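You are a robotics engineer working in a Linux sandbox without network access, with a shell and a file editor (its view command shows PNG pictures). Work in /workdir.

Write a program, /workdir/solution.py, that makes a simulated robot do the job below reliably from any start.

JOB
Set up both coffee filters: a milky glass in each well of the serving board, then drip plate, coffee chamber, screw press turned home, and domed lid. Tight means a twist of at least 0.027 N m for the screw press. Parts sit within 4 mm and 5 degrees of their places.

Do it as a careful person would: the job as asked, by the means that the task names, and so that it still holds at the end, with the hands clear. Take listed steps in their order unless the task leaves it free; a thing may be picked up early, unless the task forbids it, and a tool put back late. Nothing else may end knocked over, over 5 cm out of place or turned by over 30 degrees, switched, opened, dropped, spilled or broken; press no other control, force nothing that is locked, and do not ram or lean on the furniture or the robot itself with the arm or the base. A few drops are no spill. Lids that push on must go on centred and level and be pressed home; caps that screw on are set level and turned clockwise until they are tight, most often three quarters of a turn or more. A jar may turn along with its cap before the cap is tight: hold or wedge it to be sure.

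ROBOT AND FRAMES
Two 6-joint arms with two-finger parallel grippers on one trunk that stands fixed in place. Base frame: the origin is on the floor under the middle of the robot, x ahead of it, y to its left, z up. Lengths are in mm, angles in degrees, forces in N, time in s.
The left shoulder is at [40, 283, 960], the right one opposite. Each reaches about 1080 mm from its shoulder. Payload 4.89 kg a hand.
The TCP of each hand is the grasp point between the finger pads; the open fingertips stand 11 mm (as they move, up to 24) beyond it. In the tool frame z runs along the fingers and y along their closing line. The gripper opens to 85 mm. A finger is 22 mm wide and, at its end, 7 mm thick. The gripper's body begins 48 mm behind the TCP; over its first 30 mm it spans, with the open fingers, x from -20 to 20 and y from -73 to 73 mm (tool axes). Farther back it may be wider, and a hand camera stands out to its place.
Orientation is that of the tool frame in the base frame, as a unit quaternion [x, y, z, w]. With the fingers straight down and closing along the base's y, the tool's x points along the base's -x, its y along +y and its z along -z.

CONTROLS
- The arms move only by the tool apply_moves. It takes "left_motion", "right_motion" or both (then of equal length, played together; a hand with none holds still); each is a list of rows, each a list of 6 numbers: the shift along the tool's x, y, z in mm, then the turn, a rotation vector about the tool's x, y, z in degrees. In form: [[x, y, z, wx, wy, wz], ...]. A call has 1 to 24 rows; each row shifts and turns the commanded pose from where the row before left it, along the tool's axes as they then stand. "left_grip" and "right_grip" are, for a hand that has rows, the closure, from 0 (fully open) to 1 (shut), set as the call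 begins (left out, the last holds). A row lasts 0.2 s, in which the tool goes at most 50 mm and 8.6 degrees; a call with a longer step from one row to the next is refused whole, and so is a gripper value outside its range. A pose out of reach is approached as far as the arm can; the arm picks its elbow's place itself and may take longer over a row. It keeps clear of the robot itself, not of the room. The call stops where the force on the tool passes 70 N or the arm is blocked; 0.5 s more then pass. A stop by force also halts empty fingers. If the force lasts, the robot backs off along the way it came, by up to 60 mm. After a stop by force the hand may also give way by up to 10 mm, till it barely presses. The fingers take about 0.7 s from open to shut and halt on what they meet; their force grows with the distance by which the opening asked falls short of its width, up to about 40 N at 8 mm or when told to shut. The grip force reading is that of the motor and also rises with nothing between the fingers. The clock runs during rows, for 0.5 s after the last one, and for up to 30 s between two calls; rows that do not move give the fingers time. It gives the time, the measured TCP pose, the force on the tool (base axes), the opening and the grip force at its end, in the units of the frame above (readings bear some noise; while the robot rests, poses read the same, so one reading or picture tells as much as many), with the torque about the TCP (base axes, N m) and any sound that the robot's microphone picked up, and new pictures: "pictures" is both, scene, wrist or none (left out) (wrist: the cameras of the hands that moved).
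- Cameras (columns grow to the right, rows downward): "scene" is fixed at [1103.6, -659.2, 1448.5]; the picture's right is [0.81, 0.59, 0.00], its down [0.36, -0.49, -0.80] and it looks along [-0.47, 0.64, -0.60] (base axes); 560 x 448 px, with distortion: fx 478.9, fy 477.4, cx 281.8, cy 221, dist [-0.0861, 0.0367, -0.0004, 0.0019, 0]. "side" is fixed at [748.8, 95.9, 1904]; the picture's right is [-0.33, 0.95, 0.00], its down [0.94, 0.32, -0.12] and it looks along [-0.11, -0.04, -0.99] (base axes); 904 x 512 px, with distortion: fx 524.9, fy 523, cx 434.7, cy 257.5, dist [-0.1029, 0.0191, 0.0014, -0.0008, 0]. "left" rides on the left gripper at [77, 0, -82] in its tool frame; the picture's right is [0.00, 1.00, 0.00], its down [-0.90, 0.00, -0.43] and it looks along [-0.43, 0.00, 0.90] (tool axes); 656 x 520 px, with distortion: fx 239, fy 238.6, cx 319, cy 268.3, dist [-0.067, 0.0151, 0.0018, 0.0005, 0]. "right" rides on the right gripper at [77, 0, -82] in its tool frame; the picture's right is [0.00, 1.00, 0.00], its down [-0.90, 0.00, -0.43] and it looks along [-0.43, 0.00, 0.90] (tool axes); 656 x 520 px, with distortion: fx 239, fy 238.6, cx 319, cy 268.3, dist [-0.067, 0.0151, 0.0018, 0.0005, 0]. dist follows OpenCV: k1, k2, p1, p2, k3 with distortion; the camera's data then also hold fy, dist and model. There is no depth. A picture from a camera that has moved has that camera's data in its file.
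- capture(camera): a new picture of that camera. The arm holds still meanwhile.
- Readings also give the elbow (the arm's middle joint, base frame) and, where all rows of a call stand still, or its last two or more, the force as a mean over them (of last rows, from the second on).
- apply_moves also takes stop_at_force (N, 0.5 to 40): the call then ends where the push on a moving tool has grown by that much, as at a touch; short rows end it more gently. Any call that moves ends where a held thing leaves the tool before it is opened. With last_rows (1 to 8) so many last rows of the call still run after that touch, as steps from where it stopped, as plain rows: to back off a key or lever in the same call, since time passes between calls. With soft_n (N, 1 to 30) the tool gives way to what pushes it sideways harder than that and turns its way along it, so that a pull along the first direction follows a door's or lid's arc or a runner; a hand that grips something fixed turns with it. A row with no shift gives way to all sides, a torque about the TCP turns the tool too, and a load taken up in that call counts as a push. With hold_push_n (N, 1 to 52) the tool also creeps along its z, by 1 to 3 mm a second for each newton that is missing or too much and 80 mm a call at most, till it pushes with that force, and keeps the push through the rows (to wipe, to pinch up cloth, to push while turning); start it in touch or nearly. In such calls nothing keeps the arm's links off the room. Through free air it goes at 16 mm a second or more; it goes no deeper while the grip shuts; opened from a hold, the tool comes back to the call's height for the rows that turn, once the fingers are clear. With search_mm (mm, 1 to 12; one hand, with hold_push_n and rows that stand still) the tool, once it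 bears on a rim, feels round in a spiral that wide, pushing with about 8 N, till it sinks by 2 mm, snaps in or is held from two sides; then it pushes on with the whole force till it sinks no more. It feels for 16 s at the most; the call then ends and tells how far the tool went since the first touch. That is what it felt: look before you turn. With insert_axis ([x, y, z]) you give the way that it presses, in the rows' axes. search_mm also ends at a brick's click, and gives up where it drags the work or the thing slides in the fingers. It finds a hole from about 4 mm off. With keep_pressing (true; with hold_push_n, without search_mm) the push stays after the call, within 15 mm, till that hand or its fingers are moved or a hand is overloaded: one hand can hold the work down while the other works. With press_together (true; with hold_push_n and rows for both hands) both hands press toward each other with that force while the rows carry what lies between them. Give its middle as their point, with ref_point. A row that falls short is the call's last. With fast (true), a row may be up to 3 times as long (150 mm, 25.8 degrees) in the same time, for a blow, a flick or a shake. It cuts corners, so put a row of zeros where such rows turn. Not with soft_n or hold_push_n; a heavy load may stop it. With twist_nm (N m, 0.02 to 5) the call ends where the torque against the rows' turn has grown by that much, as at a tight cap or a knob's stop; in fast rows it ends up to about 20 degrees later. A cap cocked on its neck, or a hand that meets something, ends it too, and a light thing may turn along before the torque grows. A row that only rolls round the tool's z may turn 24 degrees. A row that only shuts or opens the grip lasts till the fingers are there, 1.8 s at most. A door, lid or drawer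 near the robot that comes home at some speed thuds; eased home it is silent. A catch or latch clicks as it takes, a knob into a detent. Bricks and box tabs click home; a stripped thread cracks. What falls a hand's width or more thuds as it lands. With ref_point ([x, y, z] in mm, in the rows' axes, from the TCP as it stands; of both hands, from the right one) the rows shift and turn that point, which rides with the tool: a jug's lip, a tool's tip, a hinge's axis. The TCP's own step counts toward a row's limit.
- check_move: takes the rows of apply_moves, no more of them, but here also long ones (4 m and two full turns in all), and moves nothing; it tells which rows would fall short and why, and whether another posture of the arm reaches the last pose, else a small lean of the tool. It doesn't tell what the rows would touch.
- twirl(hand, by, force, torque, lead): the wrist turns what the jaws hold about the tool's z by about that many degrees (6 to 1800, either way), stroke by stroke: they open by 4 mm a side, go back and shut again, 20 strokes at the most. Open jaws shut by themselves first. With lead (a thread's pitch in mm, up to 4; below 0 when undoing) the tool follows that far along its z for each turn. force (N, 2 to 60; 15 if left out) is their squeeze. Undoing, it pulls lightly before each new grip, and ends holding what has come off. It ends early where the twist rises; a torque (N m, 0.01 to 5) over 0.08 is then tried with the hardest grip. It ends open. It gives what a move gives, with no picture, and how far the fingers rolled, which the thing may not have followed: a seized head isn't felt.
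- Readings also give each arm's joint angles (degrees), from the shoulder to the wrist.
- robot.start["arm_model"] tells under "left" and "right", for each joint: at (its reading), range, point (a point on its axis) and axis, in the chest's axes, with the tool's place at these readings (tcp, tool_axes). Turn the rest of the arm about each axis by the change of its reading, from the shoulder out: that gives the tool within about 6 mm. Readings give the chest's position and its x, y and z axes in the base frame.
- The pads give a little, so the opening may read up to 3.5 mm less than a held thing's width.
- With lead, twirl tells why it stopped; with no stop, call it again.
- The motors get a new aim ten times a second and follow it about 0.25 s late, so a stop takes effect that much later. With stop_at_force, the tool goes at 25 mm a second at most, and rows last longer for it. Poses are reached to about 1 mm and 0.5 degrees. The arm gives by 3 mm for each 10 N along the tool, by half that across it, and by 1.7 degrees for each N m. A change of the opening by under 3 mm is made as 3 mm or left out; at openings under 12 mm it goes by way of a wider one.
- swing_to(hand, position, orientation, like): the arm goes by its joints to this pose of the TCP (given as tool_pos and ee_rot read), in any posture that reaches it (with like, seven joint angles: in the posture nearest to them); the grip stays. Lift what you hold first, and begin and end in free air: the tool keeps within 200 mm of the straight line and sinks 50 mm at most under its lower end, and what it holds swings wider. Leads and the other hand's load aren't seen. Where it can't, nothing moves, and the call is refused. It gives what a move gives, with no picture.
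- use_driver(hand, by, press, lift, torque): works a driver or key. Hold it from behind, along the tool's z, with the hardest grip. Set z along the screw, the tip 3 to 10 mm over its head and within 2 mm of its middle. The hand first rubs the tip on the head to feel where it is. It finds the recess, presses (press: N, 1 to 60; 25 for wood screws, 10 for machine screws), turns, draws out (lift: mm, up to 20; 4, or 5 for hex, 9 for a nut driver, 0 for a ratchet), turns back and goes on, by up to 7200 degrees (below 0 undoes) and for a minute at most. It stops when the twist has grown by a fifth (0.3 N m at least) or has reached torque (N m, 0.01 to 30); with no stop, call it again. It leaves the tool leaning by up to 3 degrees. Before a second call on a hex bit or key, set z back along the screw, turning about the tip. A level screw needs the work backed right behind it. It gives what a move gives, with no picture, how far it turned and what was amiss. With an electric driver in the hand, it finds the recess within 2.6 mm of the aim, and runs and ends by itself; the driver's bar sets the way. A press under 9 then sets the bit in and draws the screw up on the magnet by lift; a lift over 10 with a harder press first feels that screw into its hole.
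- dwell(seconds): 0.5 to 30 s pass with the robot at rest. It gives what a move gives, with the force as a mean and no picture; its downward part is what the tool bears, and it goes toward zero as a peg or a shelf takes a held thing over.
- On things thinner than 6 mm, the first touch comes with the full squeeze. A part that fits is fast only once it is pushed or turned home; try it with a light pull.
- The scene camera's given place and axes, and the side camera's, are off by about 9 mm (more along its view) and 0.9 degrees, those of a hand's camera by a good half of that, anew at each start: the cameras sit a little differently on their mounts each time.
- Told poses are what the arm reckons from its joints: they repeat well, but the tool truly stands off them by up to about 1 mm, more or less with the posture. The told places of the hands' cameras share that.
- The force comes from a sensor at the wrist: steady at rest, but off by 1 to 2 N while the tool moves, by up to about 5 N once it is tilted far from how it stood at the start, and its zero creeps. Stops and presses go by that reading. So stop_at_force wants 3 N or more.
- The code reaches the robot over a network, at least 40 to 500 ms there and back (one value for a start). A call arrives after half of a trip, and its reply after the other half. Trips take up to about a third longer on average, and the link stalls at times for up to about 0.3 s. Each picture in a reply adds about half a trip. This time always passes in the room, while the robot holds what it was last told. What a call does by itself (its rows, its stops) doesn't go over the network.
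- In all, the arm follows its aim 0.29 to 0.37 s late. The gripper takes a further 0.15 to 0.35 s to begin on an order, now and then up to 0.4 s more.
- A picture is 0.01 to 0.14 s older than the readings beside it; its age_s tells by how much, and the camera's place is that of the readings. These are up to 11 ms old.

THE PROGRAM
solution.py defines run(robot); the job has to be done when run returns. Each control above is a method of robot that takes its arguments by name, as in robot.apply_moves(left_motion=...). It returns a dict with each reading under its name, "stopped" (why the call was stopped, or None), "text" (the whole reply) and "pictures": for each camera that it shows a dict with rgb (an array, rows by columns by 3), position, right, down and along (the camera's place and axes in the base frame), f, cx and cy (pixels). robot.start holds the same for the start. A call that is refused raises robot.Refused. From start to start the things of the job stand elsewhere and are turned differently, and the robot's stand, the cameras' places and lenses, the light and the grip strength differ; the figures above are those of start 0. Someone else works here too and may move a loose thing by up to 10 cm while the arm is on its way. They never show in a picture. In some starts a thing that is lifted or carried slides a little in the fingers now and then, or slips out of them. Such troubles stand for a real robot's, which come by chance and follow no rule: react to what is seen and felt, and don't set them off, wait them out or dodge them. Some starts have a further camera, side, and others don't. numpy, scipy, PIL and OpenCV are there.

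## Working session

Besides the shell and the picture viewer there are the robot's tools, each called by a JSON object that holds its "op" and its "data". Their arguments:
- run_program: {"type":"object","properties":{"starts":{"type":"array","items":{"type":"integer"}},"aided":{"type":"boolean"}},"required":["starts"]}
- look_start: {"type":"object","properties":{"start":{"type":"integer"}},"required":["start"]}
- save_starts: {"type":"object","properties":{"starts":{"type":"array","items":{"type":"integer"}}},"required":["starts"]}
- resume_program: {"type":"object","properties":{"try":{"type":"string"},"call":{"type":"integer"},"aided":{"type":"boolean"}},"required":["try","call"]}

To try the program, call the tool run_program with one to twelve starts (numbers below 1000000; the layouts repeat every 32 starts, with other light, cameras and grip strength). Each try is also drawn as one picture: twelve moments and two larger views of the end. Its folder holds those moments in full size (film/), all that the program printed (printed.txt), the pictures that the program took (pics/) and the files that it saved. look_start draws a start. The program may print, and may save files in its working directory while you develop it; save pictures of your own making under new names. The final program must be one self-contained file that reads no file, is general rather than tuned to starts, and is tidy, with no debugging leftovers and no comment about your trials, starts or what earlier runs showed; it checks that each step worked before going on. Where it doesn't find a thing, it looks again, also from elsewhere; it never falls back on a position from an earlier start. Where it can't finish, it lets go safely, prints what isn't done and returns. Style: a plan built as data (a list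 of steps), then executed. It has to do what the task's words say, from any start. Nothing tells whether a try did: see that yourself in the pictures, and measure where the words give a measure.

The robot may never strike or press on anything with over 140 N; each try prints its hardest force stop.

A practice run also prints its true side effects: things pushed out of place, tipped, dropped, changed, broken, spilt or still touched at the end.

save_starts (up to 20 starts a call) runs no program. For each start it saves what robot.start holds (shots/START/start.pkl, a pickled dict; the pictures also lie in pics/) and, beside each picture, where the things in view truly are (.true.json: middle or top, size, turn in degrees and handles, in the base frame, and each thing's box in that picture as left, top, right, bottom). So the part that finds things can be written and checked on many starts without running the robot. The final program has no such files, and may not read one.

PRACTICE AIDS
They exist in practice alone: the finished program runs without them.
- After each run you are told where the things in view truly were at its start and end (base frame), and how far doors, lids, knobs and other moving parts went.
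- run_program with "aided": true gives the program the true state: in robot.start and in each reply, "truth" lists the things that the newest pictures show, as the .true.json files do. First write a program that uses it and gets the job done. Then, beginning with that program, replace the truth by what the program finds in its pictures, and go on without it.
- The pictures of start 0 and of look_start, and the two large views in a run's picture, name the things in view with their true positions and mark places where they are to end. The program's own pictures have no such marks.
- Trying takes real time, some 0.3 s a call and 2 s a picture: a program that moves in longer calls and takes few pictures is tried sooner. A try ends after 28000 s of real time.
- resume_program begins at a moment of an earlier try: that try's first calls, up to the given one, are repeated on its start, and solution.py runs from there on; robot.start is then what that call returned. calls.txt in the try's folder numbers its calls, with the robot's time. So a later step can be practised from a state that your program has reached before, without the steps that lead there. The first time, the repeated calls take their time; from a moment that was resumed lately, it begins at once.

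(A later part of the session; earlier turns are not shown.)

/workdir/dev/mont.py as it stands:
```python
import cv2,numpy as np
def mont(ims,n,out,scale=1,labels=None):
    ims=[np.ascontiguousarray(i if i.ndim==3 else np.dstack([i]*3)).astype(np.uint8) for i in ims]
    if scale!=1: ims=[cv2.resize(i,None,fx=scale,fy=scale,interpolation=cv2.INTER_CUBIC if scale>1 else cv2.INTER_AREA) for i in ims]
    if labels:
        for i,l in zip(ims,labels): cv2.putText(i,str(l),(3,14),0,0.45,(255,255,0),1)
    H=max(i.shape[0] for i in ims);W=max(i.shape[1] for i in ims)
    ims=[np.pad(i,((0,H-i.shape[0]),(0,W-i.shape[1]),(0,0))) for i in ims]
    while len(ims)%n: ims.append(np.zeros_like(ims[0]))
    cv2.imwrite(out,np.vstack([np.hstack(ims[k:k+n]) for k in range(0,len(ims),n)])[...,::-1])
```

View /tmp/a2053.png

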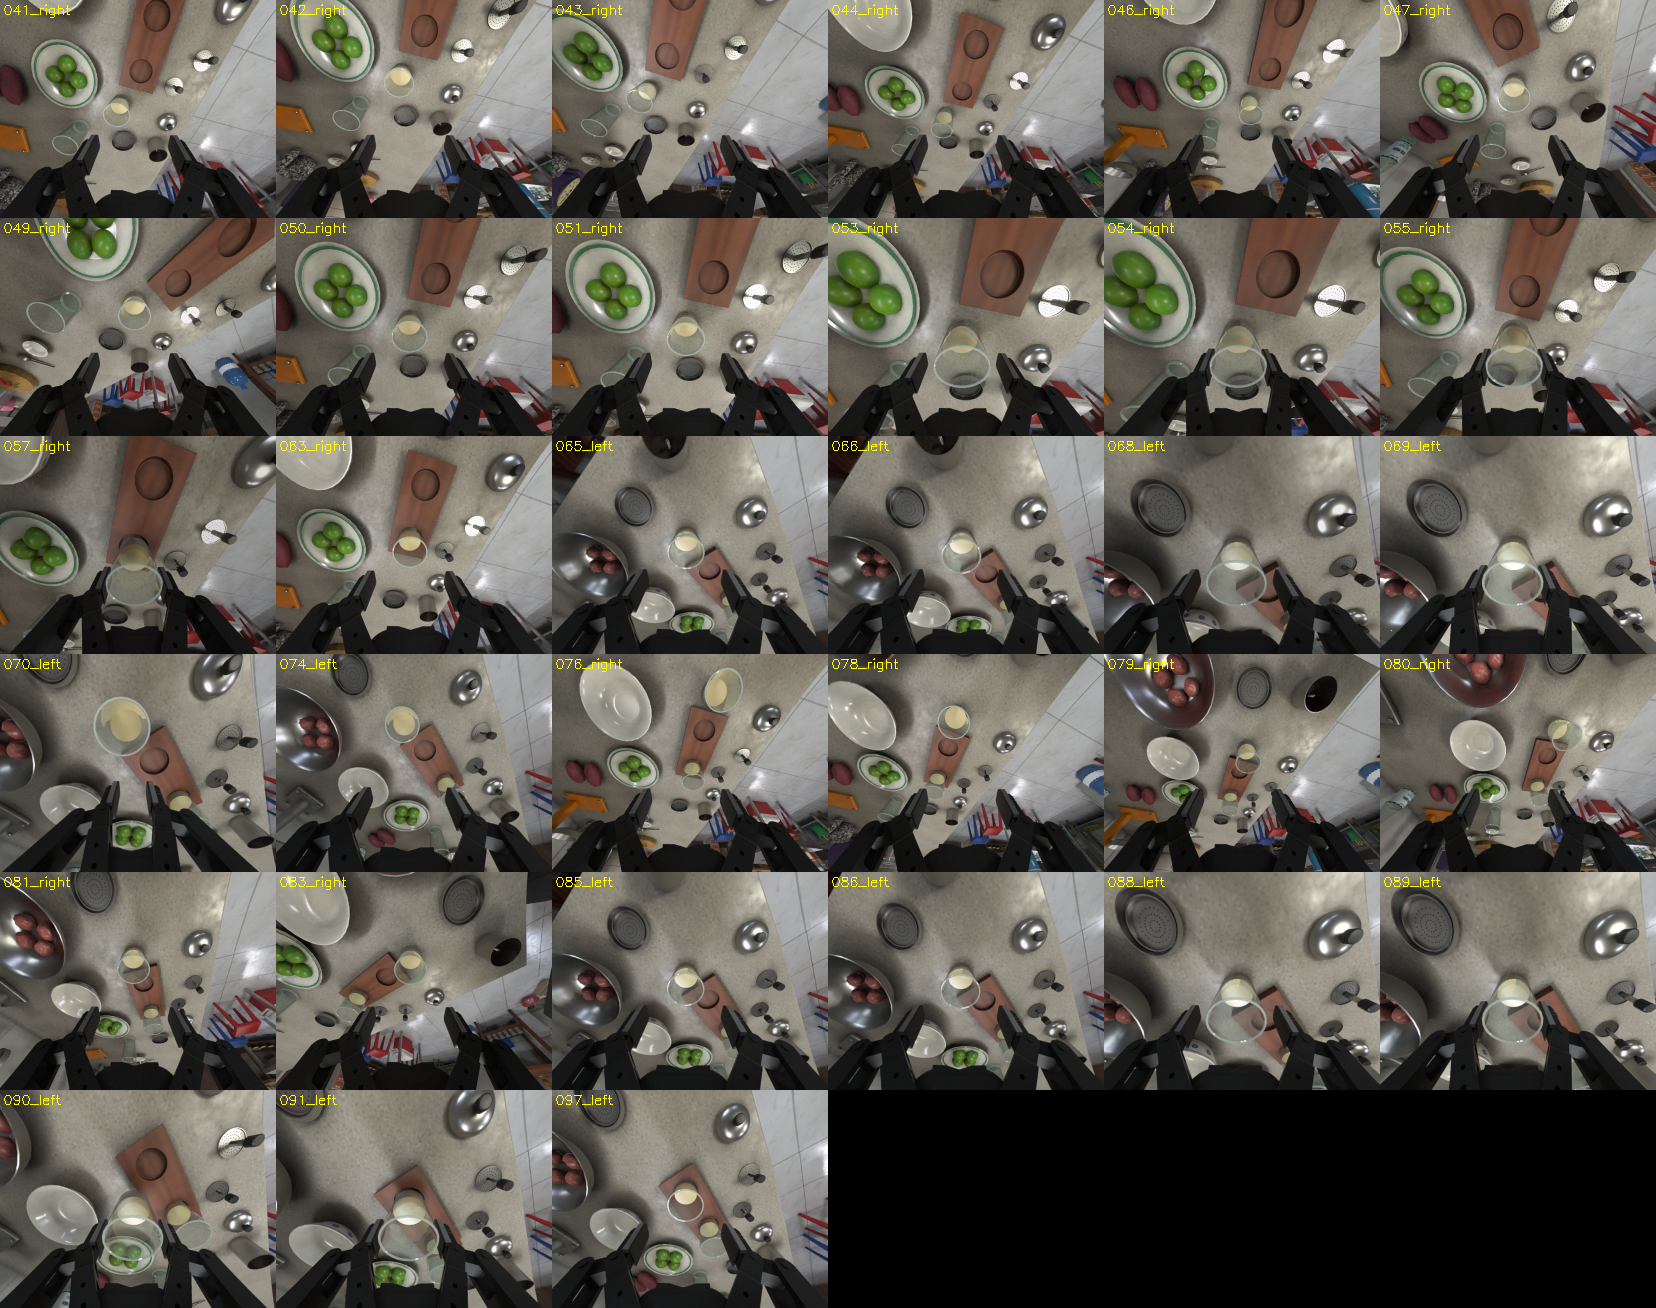

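View /tmp/a2048.png

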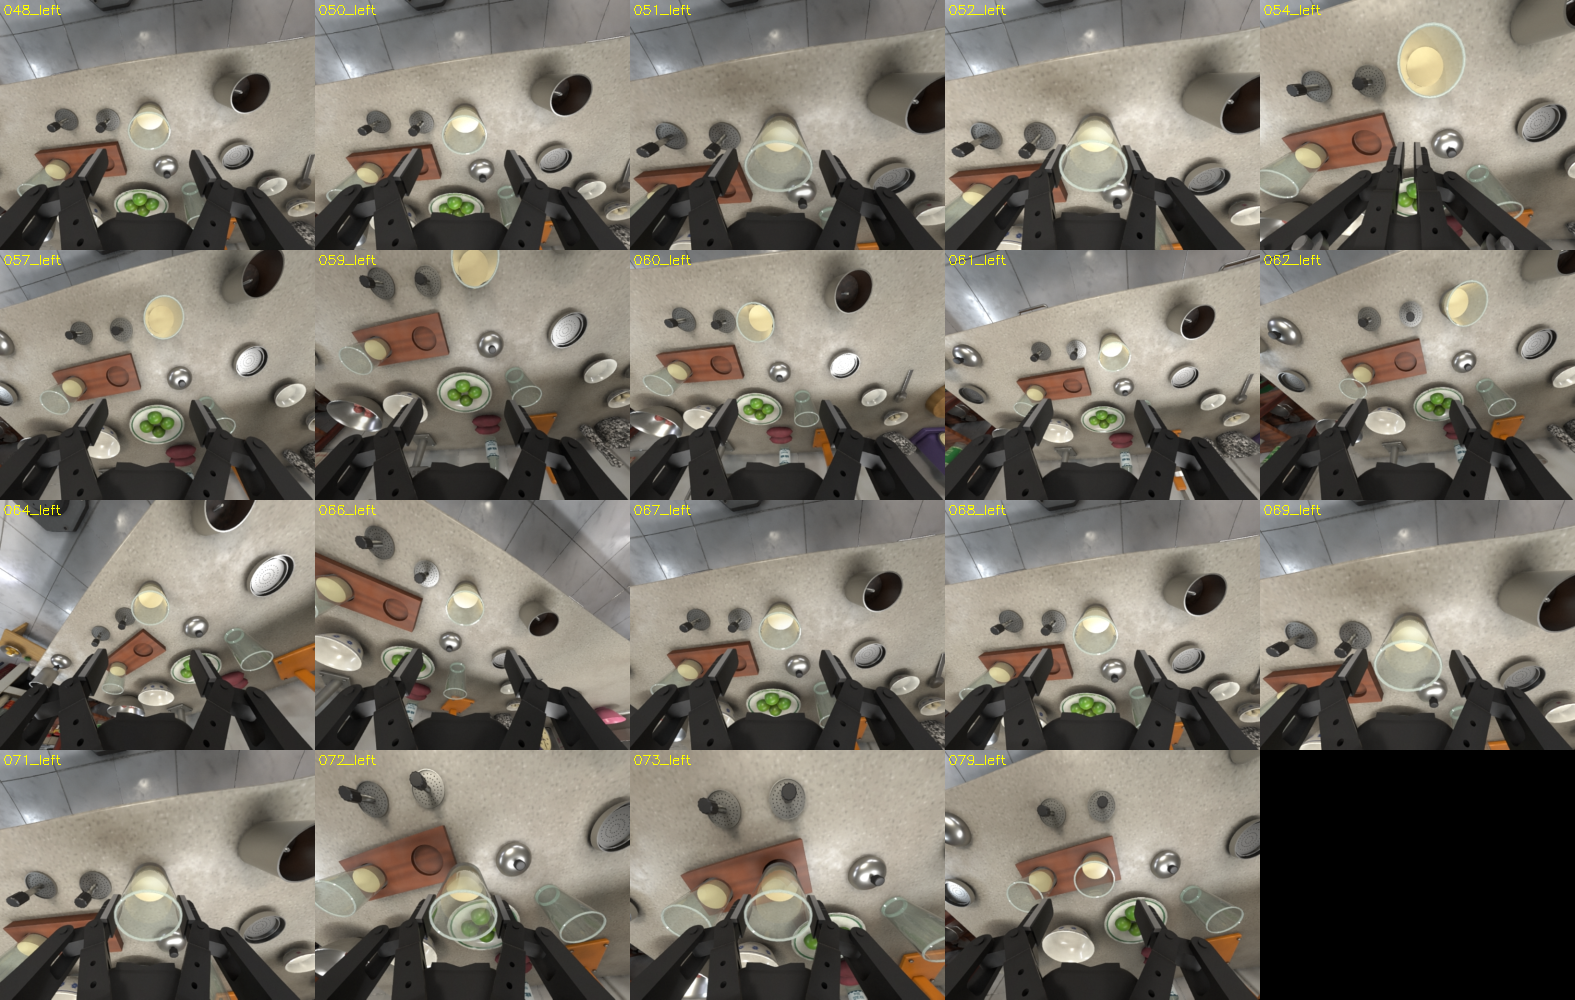

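View /tmp/a2062.png

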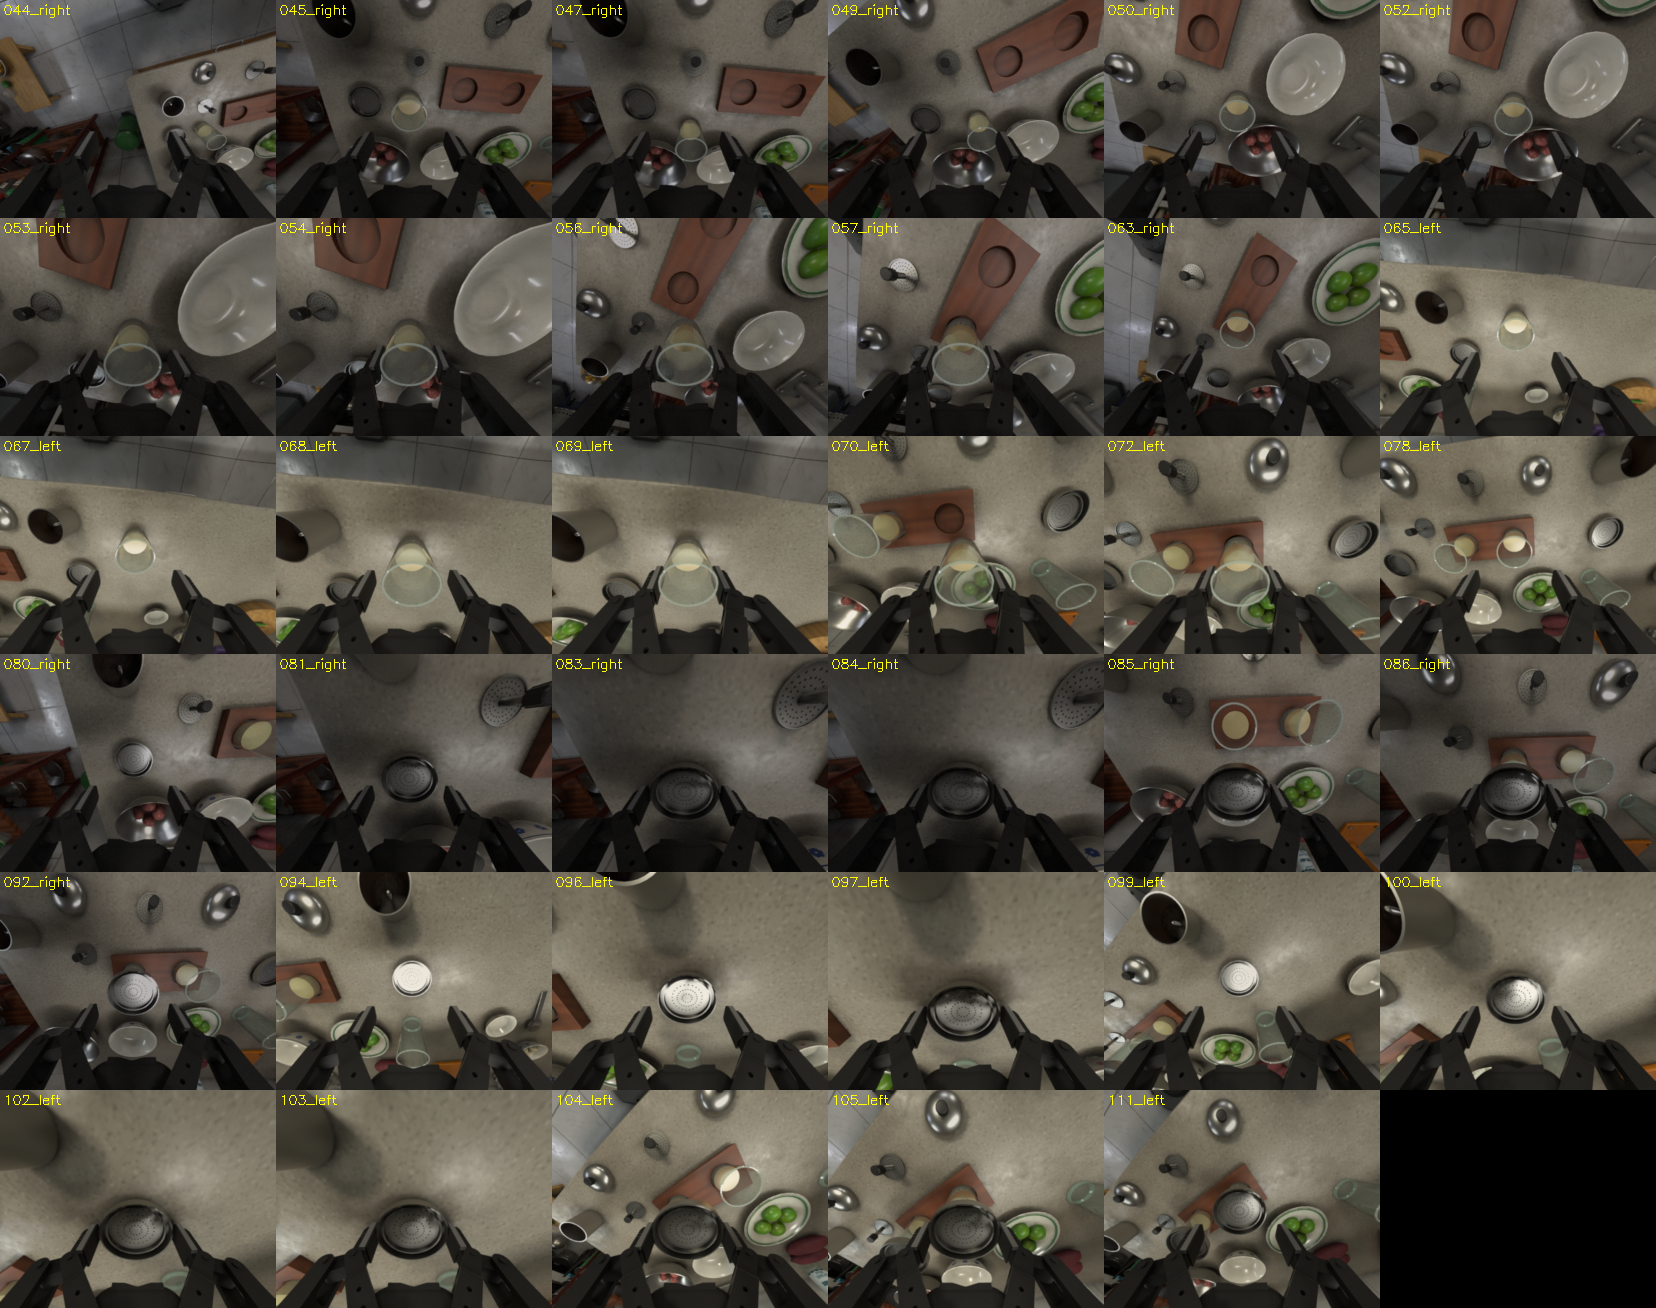

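```bash
cd /workdir && for d in runs/05[78]_start*; do echo "== $d"; ls $d/pics/*.png | xargs -n1 basename | sed 's/.png//; s/_left/L/; s/_right/R/' | grep -v ^000 | tr '\n' ' '; echo; done; grep -n "def " solution.py | sed -n 60,200p
```

```text
== runs/057_start2048
002R 004R 005R 007R 010R 011R 013R 014R 017L 019L 020L 024L 025L 027L 028L 032R 033R 035R 036R 038R 039R 045R 048L 050L 051L 052L 054L 057L 059L 060L 061L 062L 064L 066L 067L 068L 069L 071L 072L 073L 079L 081R 083R 084R 085R 086R 088R 093R 096L 097L 098L 099L 100L 102L 107L 110R 111R 112R 113R 114R 116R 121R 123L 125L 126L 127L 128L 129L 135L 137R 138R 140R 141R 142R 143R 150R 151R 260R 262L 263L 264L 265L 266L 268L 274L 275L 384L 386R 387R 388R 389R 390R 391R 398R 400L 401L 402L 403L 404L 405L 411L 414R 416L 
== runs/057_start2050
002R 004R 005R 007R 010R 011R 013R 014R 017L 019L 020L 024L 025L 027L 028L 032R 033R 035R 036R 038R 039R 046R 048L 050L 051L 052L 054L 055L 061L 064R 065R 066R 068R 069R 070R 076R 079L 080L 081L 082L 084L 085L 091L 093R 095R 096R 097R 098R 100R 105R 108L 109L 111L 112L 114L 115L 116L 117L 118L 124L 126R 128R 129R 130R 131R 132R 139R 140R 249R 251L 253L 254L 255L 256L 257L 263L 264L 377L 379R 380R 381R 382R 383R 385R 391R 393L 394L 395L 396L 397L 398L 405L 407R 409L 
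== runs/057_start2053
002R 004R 005R 007R 010R 011R 013R 014R 016R 017R 019R 022L 023L 025L 028L 031R 032R 034R 035R 037R 041R 042R 043R 044R 046R 047R 049R 050R 051R 053R 054R 055R 057R 063R 065L 066L 068L 069L 070L 074L 076R 078R 079R 080R 081R 083R 085L 086L 088L 089L 090L 091L 097L 099R 101R 102R 105R 107R 108R 109R 110R 111R 117R 119L 121L 122L 123L 124L 125L 131L 133L 134L 135L 137L 138L 139L 144L 147L 148L 149L 150L 151L 152L 158L 160R 161R 162R 163R 164R 166R 172R 173R 280R 282L 284L 285L 286L 287L 288L 294L 296R 404R 406L 407L 408L 409L 410L 411L 418L 419L 420L 421L 422L 423L 424L 430L 432R 433R 
== runs/057_start2057
002L 004L 005L 007L 010L 011L 013L 014L 017R 019R 020R 024R 025R 027R 028R 030R 032R 033R 035R 036R 038R 044R 047L 048L 049L 051L 052L 053L 059L 062R 063R 065R 066R 067R 069R 075R 077L 078L 080L 081L 082L 083L 089L 092R 093R 094R 095R 097R 098R 104R 106L 107L 109L 110L 111L 112L 118L 120R 122R 123R 124R 125R 126R 133R 134R 243R 246L 247L 248L 249L 250L 251L 258L 259L 368L 370R 371R 372R 374R 375R 376R 382R 384L 385L 386L 387L 388L 390L 396L 398R 400L 
== runs/057_start2061
002R 004R 005R 007R 010R 011R 013R 014R 017L 019L 020L 024L 025L 027L 028L 032R 033R 035R 036R 038R 039R 046R 048L 050L 051L 052L 054L 055L 061L 064R 065R 066R 069R 070R 071R 073R 074R 075R 081R 084L 085L 086L 087L 089L 090L 096L 098R 099R 101R 102R 103R 104R 110R 112L 114L 115L 116L 117L 118L 124L 126R 128R 129R 130R 131R 132R 139R 140R 249R 251L 252L 253L 254L 255L 257L 263L 264L 375L 378R 379R 380R 381R 382R 383R 389R 391L 392L 394L 395L 396L 397L 403L 405R 407L 
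== runs/057_start2062
002R 004R 005R 007R 010R 011R 013R 014R 017L 019L 020L 024L 025L 027L 028L 030L 032L 033L 035L 038R 039R 041R 042R 044R 045R 047R 049R 050R 052R 053R 054R 056R 057R 063R 065L 067L 068L 069L 070L 072L 078L 080R 081R 083R 084R 085R 086R 092R 094L 096L 097L 099L 100L 102L 103L 104L 105L 111L 113R 114R 115R 117R 118R 119R 125R 126R 127R 128R 129R 130R 132R 137R 138R 139R 140R 142R 143R 144R 151R 152R 262R 264L 265L 266L 267L 268L 270L 276L 278R 384R 385R 386R 387R 388R 389R 391R 397R 399L 400L 401L 402L 403L 404L 411L 413R 414R 
== runs/058_start3076
002R 004R 005R 007R 010R 011R 013R 014R 017L 019L 020L 024L 025L 027L 028L 032R 033R 035R 036R 038R 039R 045R 048L 050L 051L 052L 054L 055L 061L 064R 065R 066R 068R 069R 070R 076R 079L 080L 081L 082L 084L 085L 091L 093R 094R 096R 097R 098R 099R 105R 108L 109L 111L 112L 114L 115L 116L 117L 118L 124L 126R 128R 129R 130R 131R 132R 139R 140R 253R 255L 256L 257L 258L 259L 260L 267L 268L 378L 380R 381R 383R 384R 385R 386R 392R 394L 395L 396L 397L 398L 400L 406L 408R 410L 
== runs/058_start3078
002R 004R 005R 007R 010R 011R 013R 014R 017L 019L 020L 024L 025L 027L 028L 032R 033R 035R 036R 038R 039R 040R 042R 048R 051L 052L 054L 055L 056L 058L 059L 065L 068R 069R 070R 072R 073R 074R 080R 083L 084L 085L 086L 088L 089L 095L 097R 098R 100R 101R 102R 103R 109R 111L 113L 114L 115L 116L 117L 123L 125R 127R 128R 129R 130R 131R 138R 139R 250R 252L 253L 254L 255L 256L 258L 264L 266R 379R 380R 381R 382R 383R 384R 385R 391R 394L 395L 396L 397L 398L 399L 405L 407R 408R 
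== runs/058_start3083
002R 004R 005R 007R 010R 011R 013R 014R 017L 018L 020L 023L 024L 026L 027L 030R 031R 033R 036R 037R 038R 040R 041R 042R 049R 051L 053L 054L 055L 057L 058L 064L 067R 068R 069R 071R 072R 073R 079R 082L 083L 084L 085L 087L 088L 094L 096R 097R 099R 100R 101R 102R 108R 110L 112L 113L 114L 115L 116L 122L 124R 126R 127R 128R 129R 130R 137R 138R 247R 250L 251L 252L 253L 254L 255L 262L 264R 371R 372R 373R 374R 375R 376R 377R 384R 386L 387L 388L 389L 390L 391L 398L 400R 401R 
== runs/058_start3089
002R 004R 005R 007R 010R 011R 013R 014R 016R 017R 019R 022L 023L 025L 028L 029L 031L 032L 034L 035L 037L 043L 046R 047R 049R 050R 051R 053R 054R 060R 063L 064L 065L 067L 068L 069L 075L 079R 080R 082R 083R 084R 085R 091R 095L 096L 097L 098L 100L 101L 107L 110R 112R 113R 114R 115R 116R 122R 124L 126L 127L 128L 129L 130L 137L 139R 247R 248R 249R 250R 251R 252R 253R 260R 261R 370R 372L 373L 374L 375L 376L 378L 384L 386R 387R 388R 389R 390R 391R 395R 396R 399R 400R 406R 407R 408R 
== runs/058_start3092
002R 004R 005R 007R 010R 011R 013R 014R 015R 017R 018R 021L 023L 024L 028L 029L 031L 032L 034L 035L 037L 043L 046R 047R 048R 050R 051R 052R 058R 061L 062L 064L 065L 066L 068L 074L 078R 079R 080R 081R 082R 084R 089R 092L 093L 094L 095L 097L 098L 104L 105L 106L 107L 111R 112R 114R 115R 116R 117R 123R 125L 126L 127L 129L 130L 131L 138L 140R 253R 254R 255R 256R 257R 258R 259R 266R 267R 372R 374L 375L 376L 377L 378L 380L 386L 387L 388L 389L 390L 391L 392L 399L 401R 402R 
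== runs/058_start3098
002R 004R 005R 007R 010R 011R 013R 014R 016R 017R 019R 022L 023L 025L 028L 029L 031L 032L 034L 035L 037L 043L 047R 049R 050R 051R 053R 054R 060R 063L 065L 066L 067L 068L 070L 075L 078R 079R 081R 082R 083R 084R 090R 093L 094L 095L 096L 098L 099L 105L 107R 108R 110R 111R 112R 113R 119R 121L 122L 124L 125L 126L 127L 134L 136R 247R 248R 249R 251R 252R 253R 254R 260R 261R 369R 371L 372L 373L 374L 375L 376L 383L 385R 386R 387R 388R 389R 390R 396R 397R 399R 
531:def sample(image, pixels, interpolation=cv2.INTER_LINEAR):
535:def ring(radius, height, count=48):
544:def board_corners(board):
551:def wood_patches(view):
561:def overlap(outline, corners):
569:def board_guesses(views, shoulders):
575:    def matches(board):
604:def wells_of(board):
609:def board_contour(board):
620:def fit_board(views, board, error=None):
625:    def misses(guess, found):
630:    def residuals(guess, found):
663:def level_cue(view, grid, sort):
676:def pooled_cue(views, grid, sort):
691:def mark_map(cue, step, sort, radius):
703:def peaks(scores, least, size):
707:def level_grid(low, high, height, step):
712:def dome(radius, shoulder, top):
741:def upside_down(kind, up):
745:def outlines(kind, up):
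751:def body_points(kind):
755:def surface(profile):
761:def silhouette(profile, eye):
775:def axes_along(up):
781:def fit_part(views, contours, foot, axes=np.eye(3), freedoms=ON_LEVEL, reaches=(3, 2, 1.5, 1.5)):
786:    def moved(amounts):
790:    def misses(amounts):
813:def likeness(views, grid, marks):
822:def find_parts(views, low, high, level):
837:def find_again(views, kind, foot, reach=8.0):
846:def find_askew(view, part):
854:def resting_poses(kind, level):
863:def fallen_scores(view, kind, poses, grid, margin):
871:    def sheet(volume, point):
888:def fit_any_way(views, part):
895:def fallen_guesses(views, world, sought, middle, reach):
920:def could_rest(part, world, sought):
928:def find_fallen(views, world, sought, guesses):
930:    def possible(part, found=()):
935:    def clearest(parts, count):
946:def open_end_up(view, chamber):
954:def find_press(view, chamber):
965:def gap_between(one, other):
969:def lines_up(view, rim, things):
977:def find_rims(views, low, high, top, taken):
1013:    def pose(self):
1017:def pose_costs(arm, poses, lift, opening, obstacles, load=NO_LOAD):
1024:def rated_poses(arm, foot, offset, lean, *conditions):
1030:def setting_poses(arm, part, stack, offset, lean):
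1035:def release_opening(kind):
1039:def hover_height(world, part):
1044:def best_grip(arms, part, stack, failed_yaws=()):
1064:def sighting_poses(arm, place, under, kind):
1084:def best_stroke(arms, stack):
1123:def body_opening(width):
1127:def body_offset(width, lean):
1132:def body_load(kind, upright_lean):
1137:def body_grips(part):
1147:def body_takes(arm, part):
1161:def free_spots(world, part):
1174:def best_turnover(arms, part, shunned):
1180:    def puts(arm, lean, pitch, width):
1186:    def endings(way):
1208:def shove_beginnings(part, body, way, top):
1218:def cost_from(arms, part, stack, foot):
1226:def best_shove(arms, part, stack, shunned):
1261:    def __init__(self, grip, view):
1277:    def sit(self, seat):
1282:    def lean(self):
1287:    def offset(self):
1290:    def foot(self):
1294:    def measure(self, view, seat, play):
1306:    def slid_seats(self):
1315:    def gripped(self):
1318:    def make_sure(self):
1322:    def support(self, view):
1327:    def follow(self, view):
1329:        def clearest(seats):
1351:    def __init__(self, arms, stack):
1356:    def off_centre(self):
1359:    def pose(self, yaw, height):
1365:    def approach(self):
1371:    def roll(self, end, height=0.0, **options):
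1377:    def pinch(self, yaw):
1382:    def bear_down(self, push):
1391:    def let_go(self):
1395:    def twist(self):
1403:    def stroke(self, start, push):
1412:    def tighten(self, push):
1423:    def turn_until_tight(self, push):
1429:    def centre(self):
1451:    def __init__(self, robot):
1459:    def nearest_arm(self, place):
1462:    def park(self, arm):
1467:    def make_way(self, arm):
1475:    def overviews(self):
1483:    def take_board(self, board):
1489:    def find_board(self):
1500:    def survey(self, arm, spots):
1509:    def calibrate_cameras(self):
1530:    def on_counter(self, views, low, high):
1535:    def take_stock(self):
1552:    def notice(self, views, middle, reach):
1565:    def facing_views(self, part, asides):
1575:    def candidates(self, part):
1591:    def search(self, part):
1606:    def rearrange(self, part, stack, shunned):
1615:    def shove(self, part, arm, start, end):
1625:    def turn_over(self, part, way):
1645:    def choose_part(self, kind, well):
1647:        def cost(part, stack):
1655:    def still_there(part, view, reach=6.0):
1662:    def locate(self, part, view, reach=6.0):
1669:    def reach_for(self, grip, wary):
1693:    def find_grip(self, part, stack, shunned, yaws):
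1702:    def pick(self, part, stack):
1717:    def setting_pose(self, stack):
1722:    def sight_seat(self, stack):
1736:    def lower(self, seat, yaw, wary):
1751:    def put(self, stack):
1761:    def release(self):
1770:    def withdraw(arm, height):
1776:    def press_is_below(self, rise, press, chamber, view):
1783:    def sits_well(self, stack, part, view, leeway):
1793:    def shows_seated(self, stack, part):
1799:    def has_caught(self, stack, part):
1803:    def put_aside(self):
1819:    def carry_to(self, stack, part):
1840:    def mend(self, stack, kind):
1848:    def set_part(self, kind, well):
1853:    def turn_home(self, well):
1874:    def inspect(self):
1881:    def clear_hands(self):
1900:def make_plan():
1911:def run(robot):
```

```bash
cd /workdir && cat > /tmp/m2.py <<'E'
import sys,glob,os,cv2
sys.path.insert(0,'dev')
from mont import mont
def go(spec,out,n,sc):
    ims=[];lab=[]
    for run,lo,hi in spec:
        fs=[f for f in sorted(glob.glob(f'runs/05?_start{run}/pics/*.png')) if lo<=int(os.path.basename(f)[:3])<=hi]
        ims+=[cv2.imread(f)[...,::-1] for f in fs]; lab+=[f'{run} '+os.path.basename(f)[:-4] for f in fs]
    mont(ims,n,out,sc,lab)
go([(3089,386,408),(3092,98,111),(3078,32,48),(2053,99,111)],'/tmp/b1.png',7,0.38)
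go([(2050,108,118),(3076,108,118),(2061,64,75),(3083,36,49),(3078,51,59)],'/tmp/b2.png',7,0.38)
E
python3 /tmp/m2.py
```

```text
(no output)
```

View /tmp/b1.png

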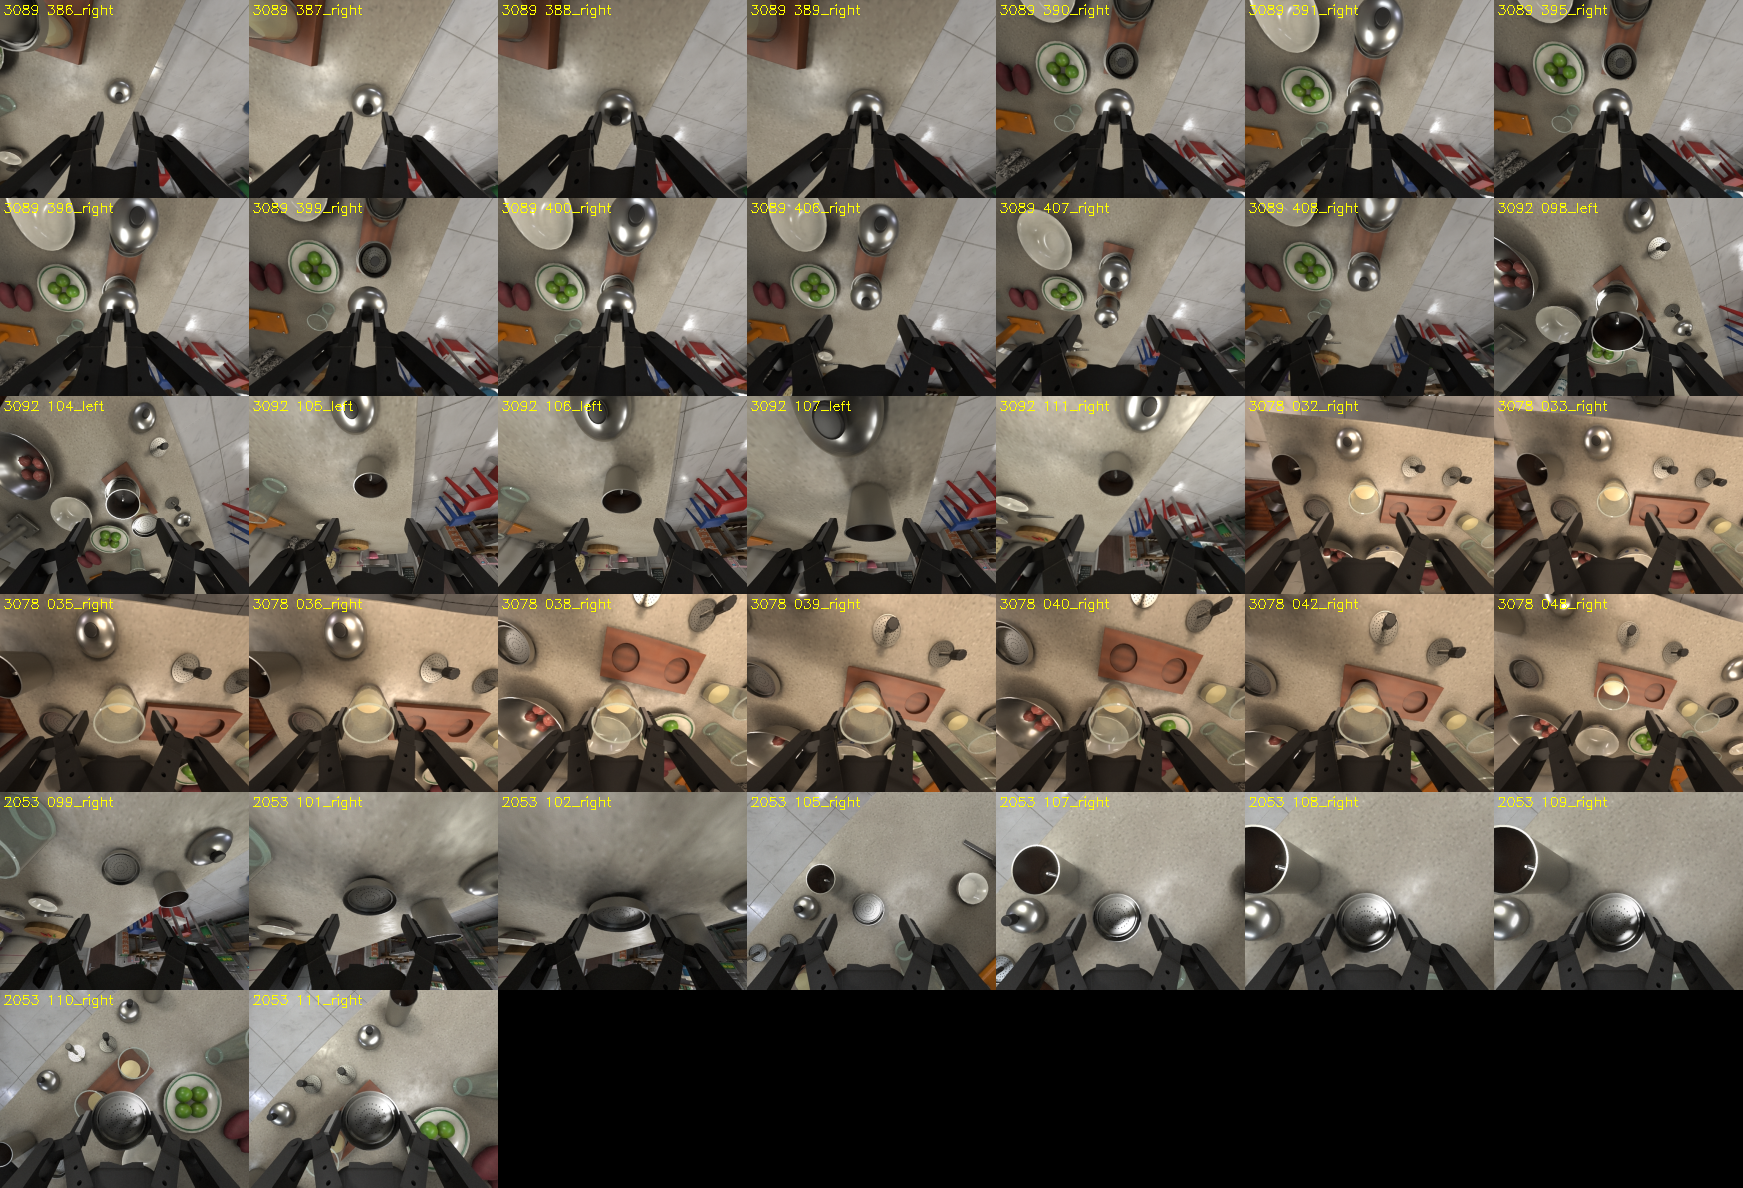

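View /tmp/b2.png

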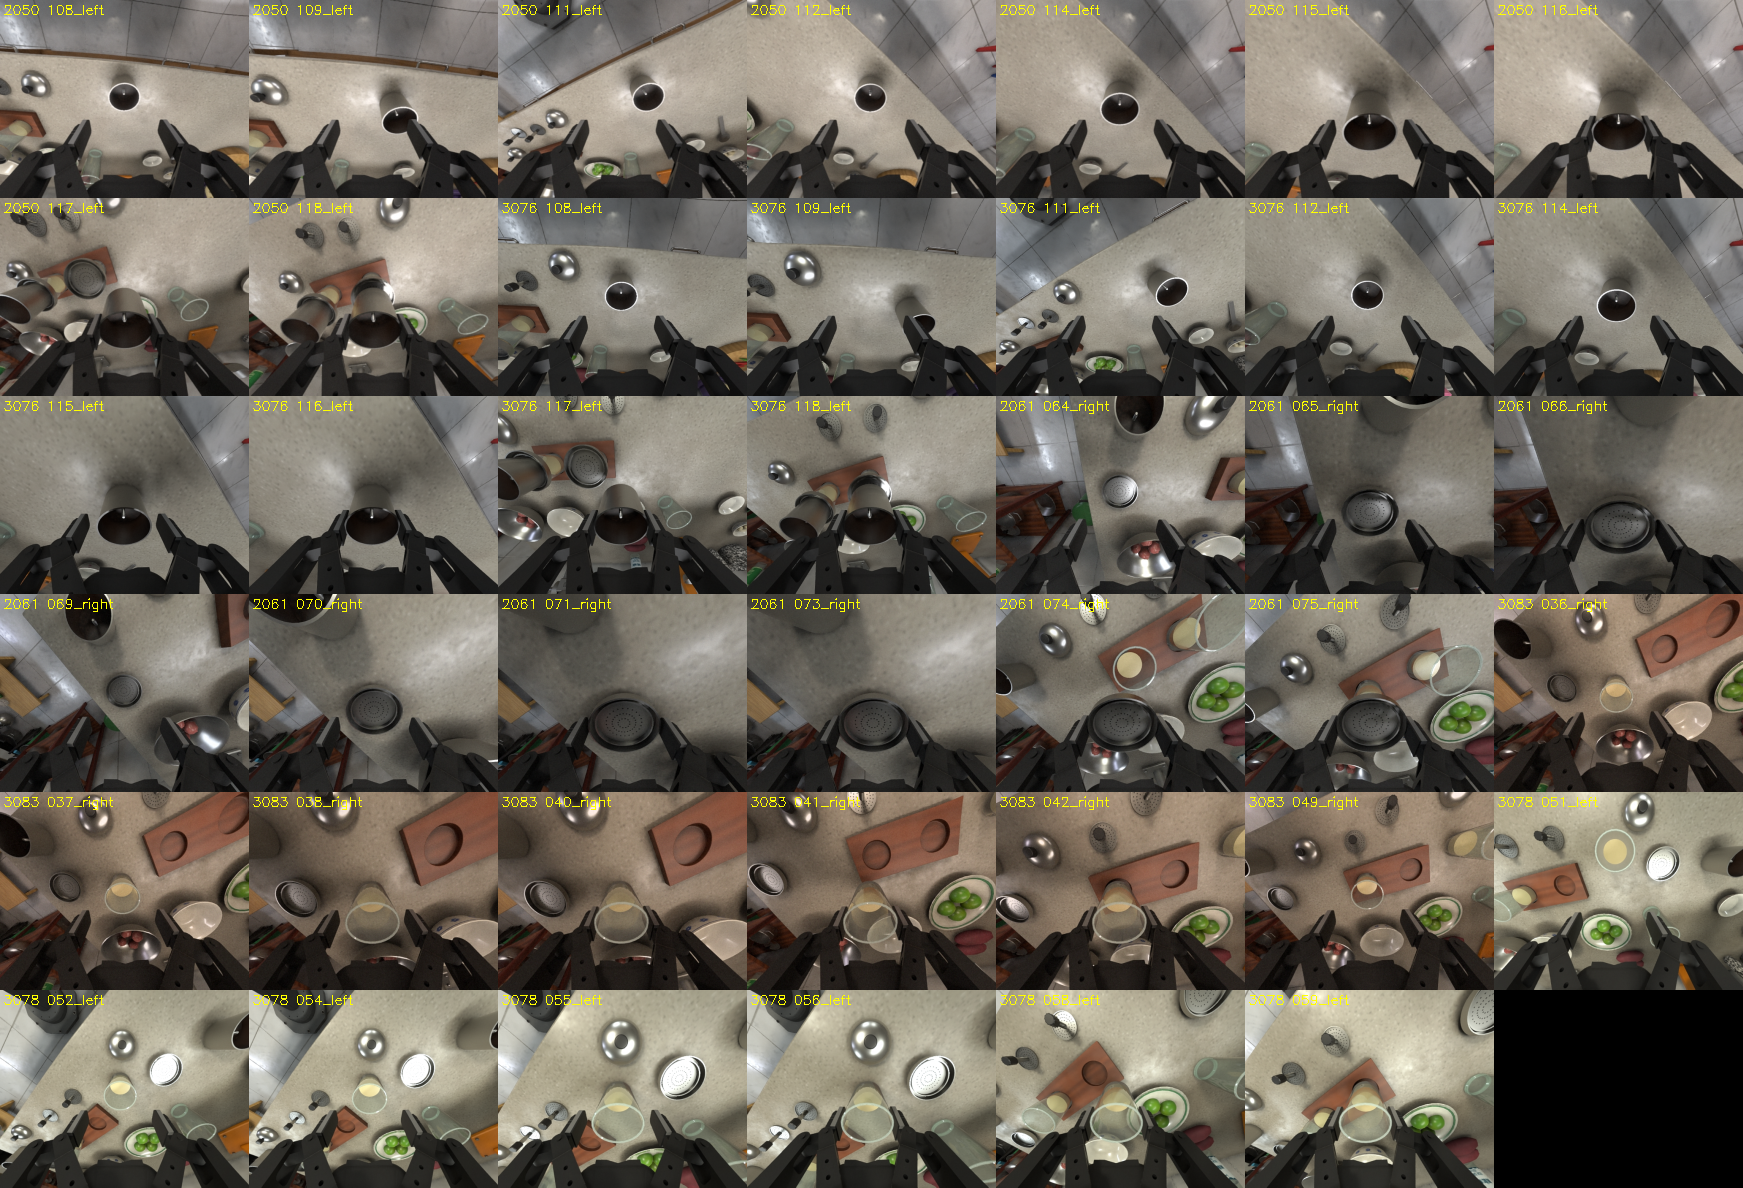

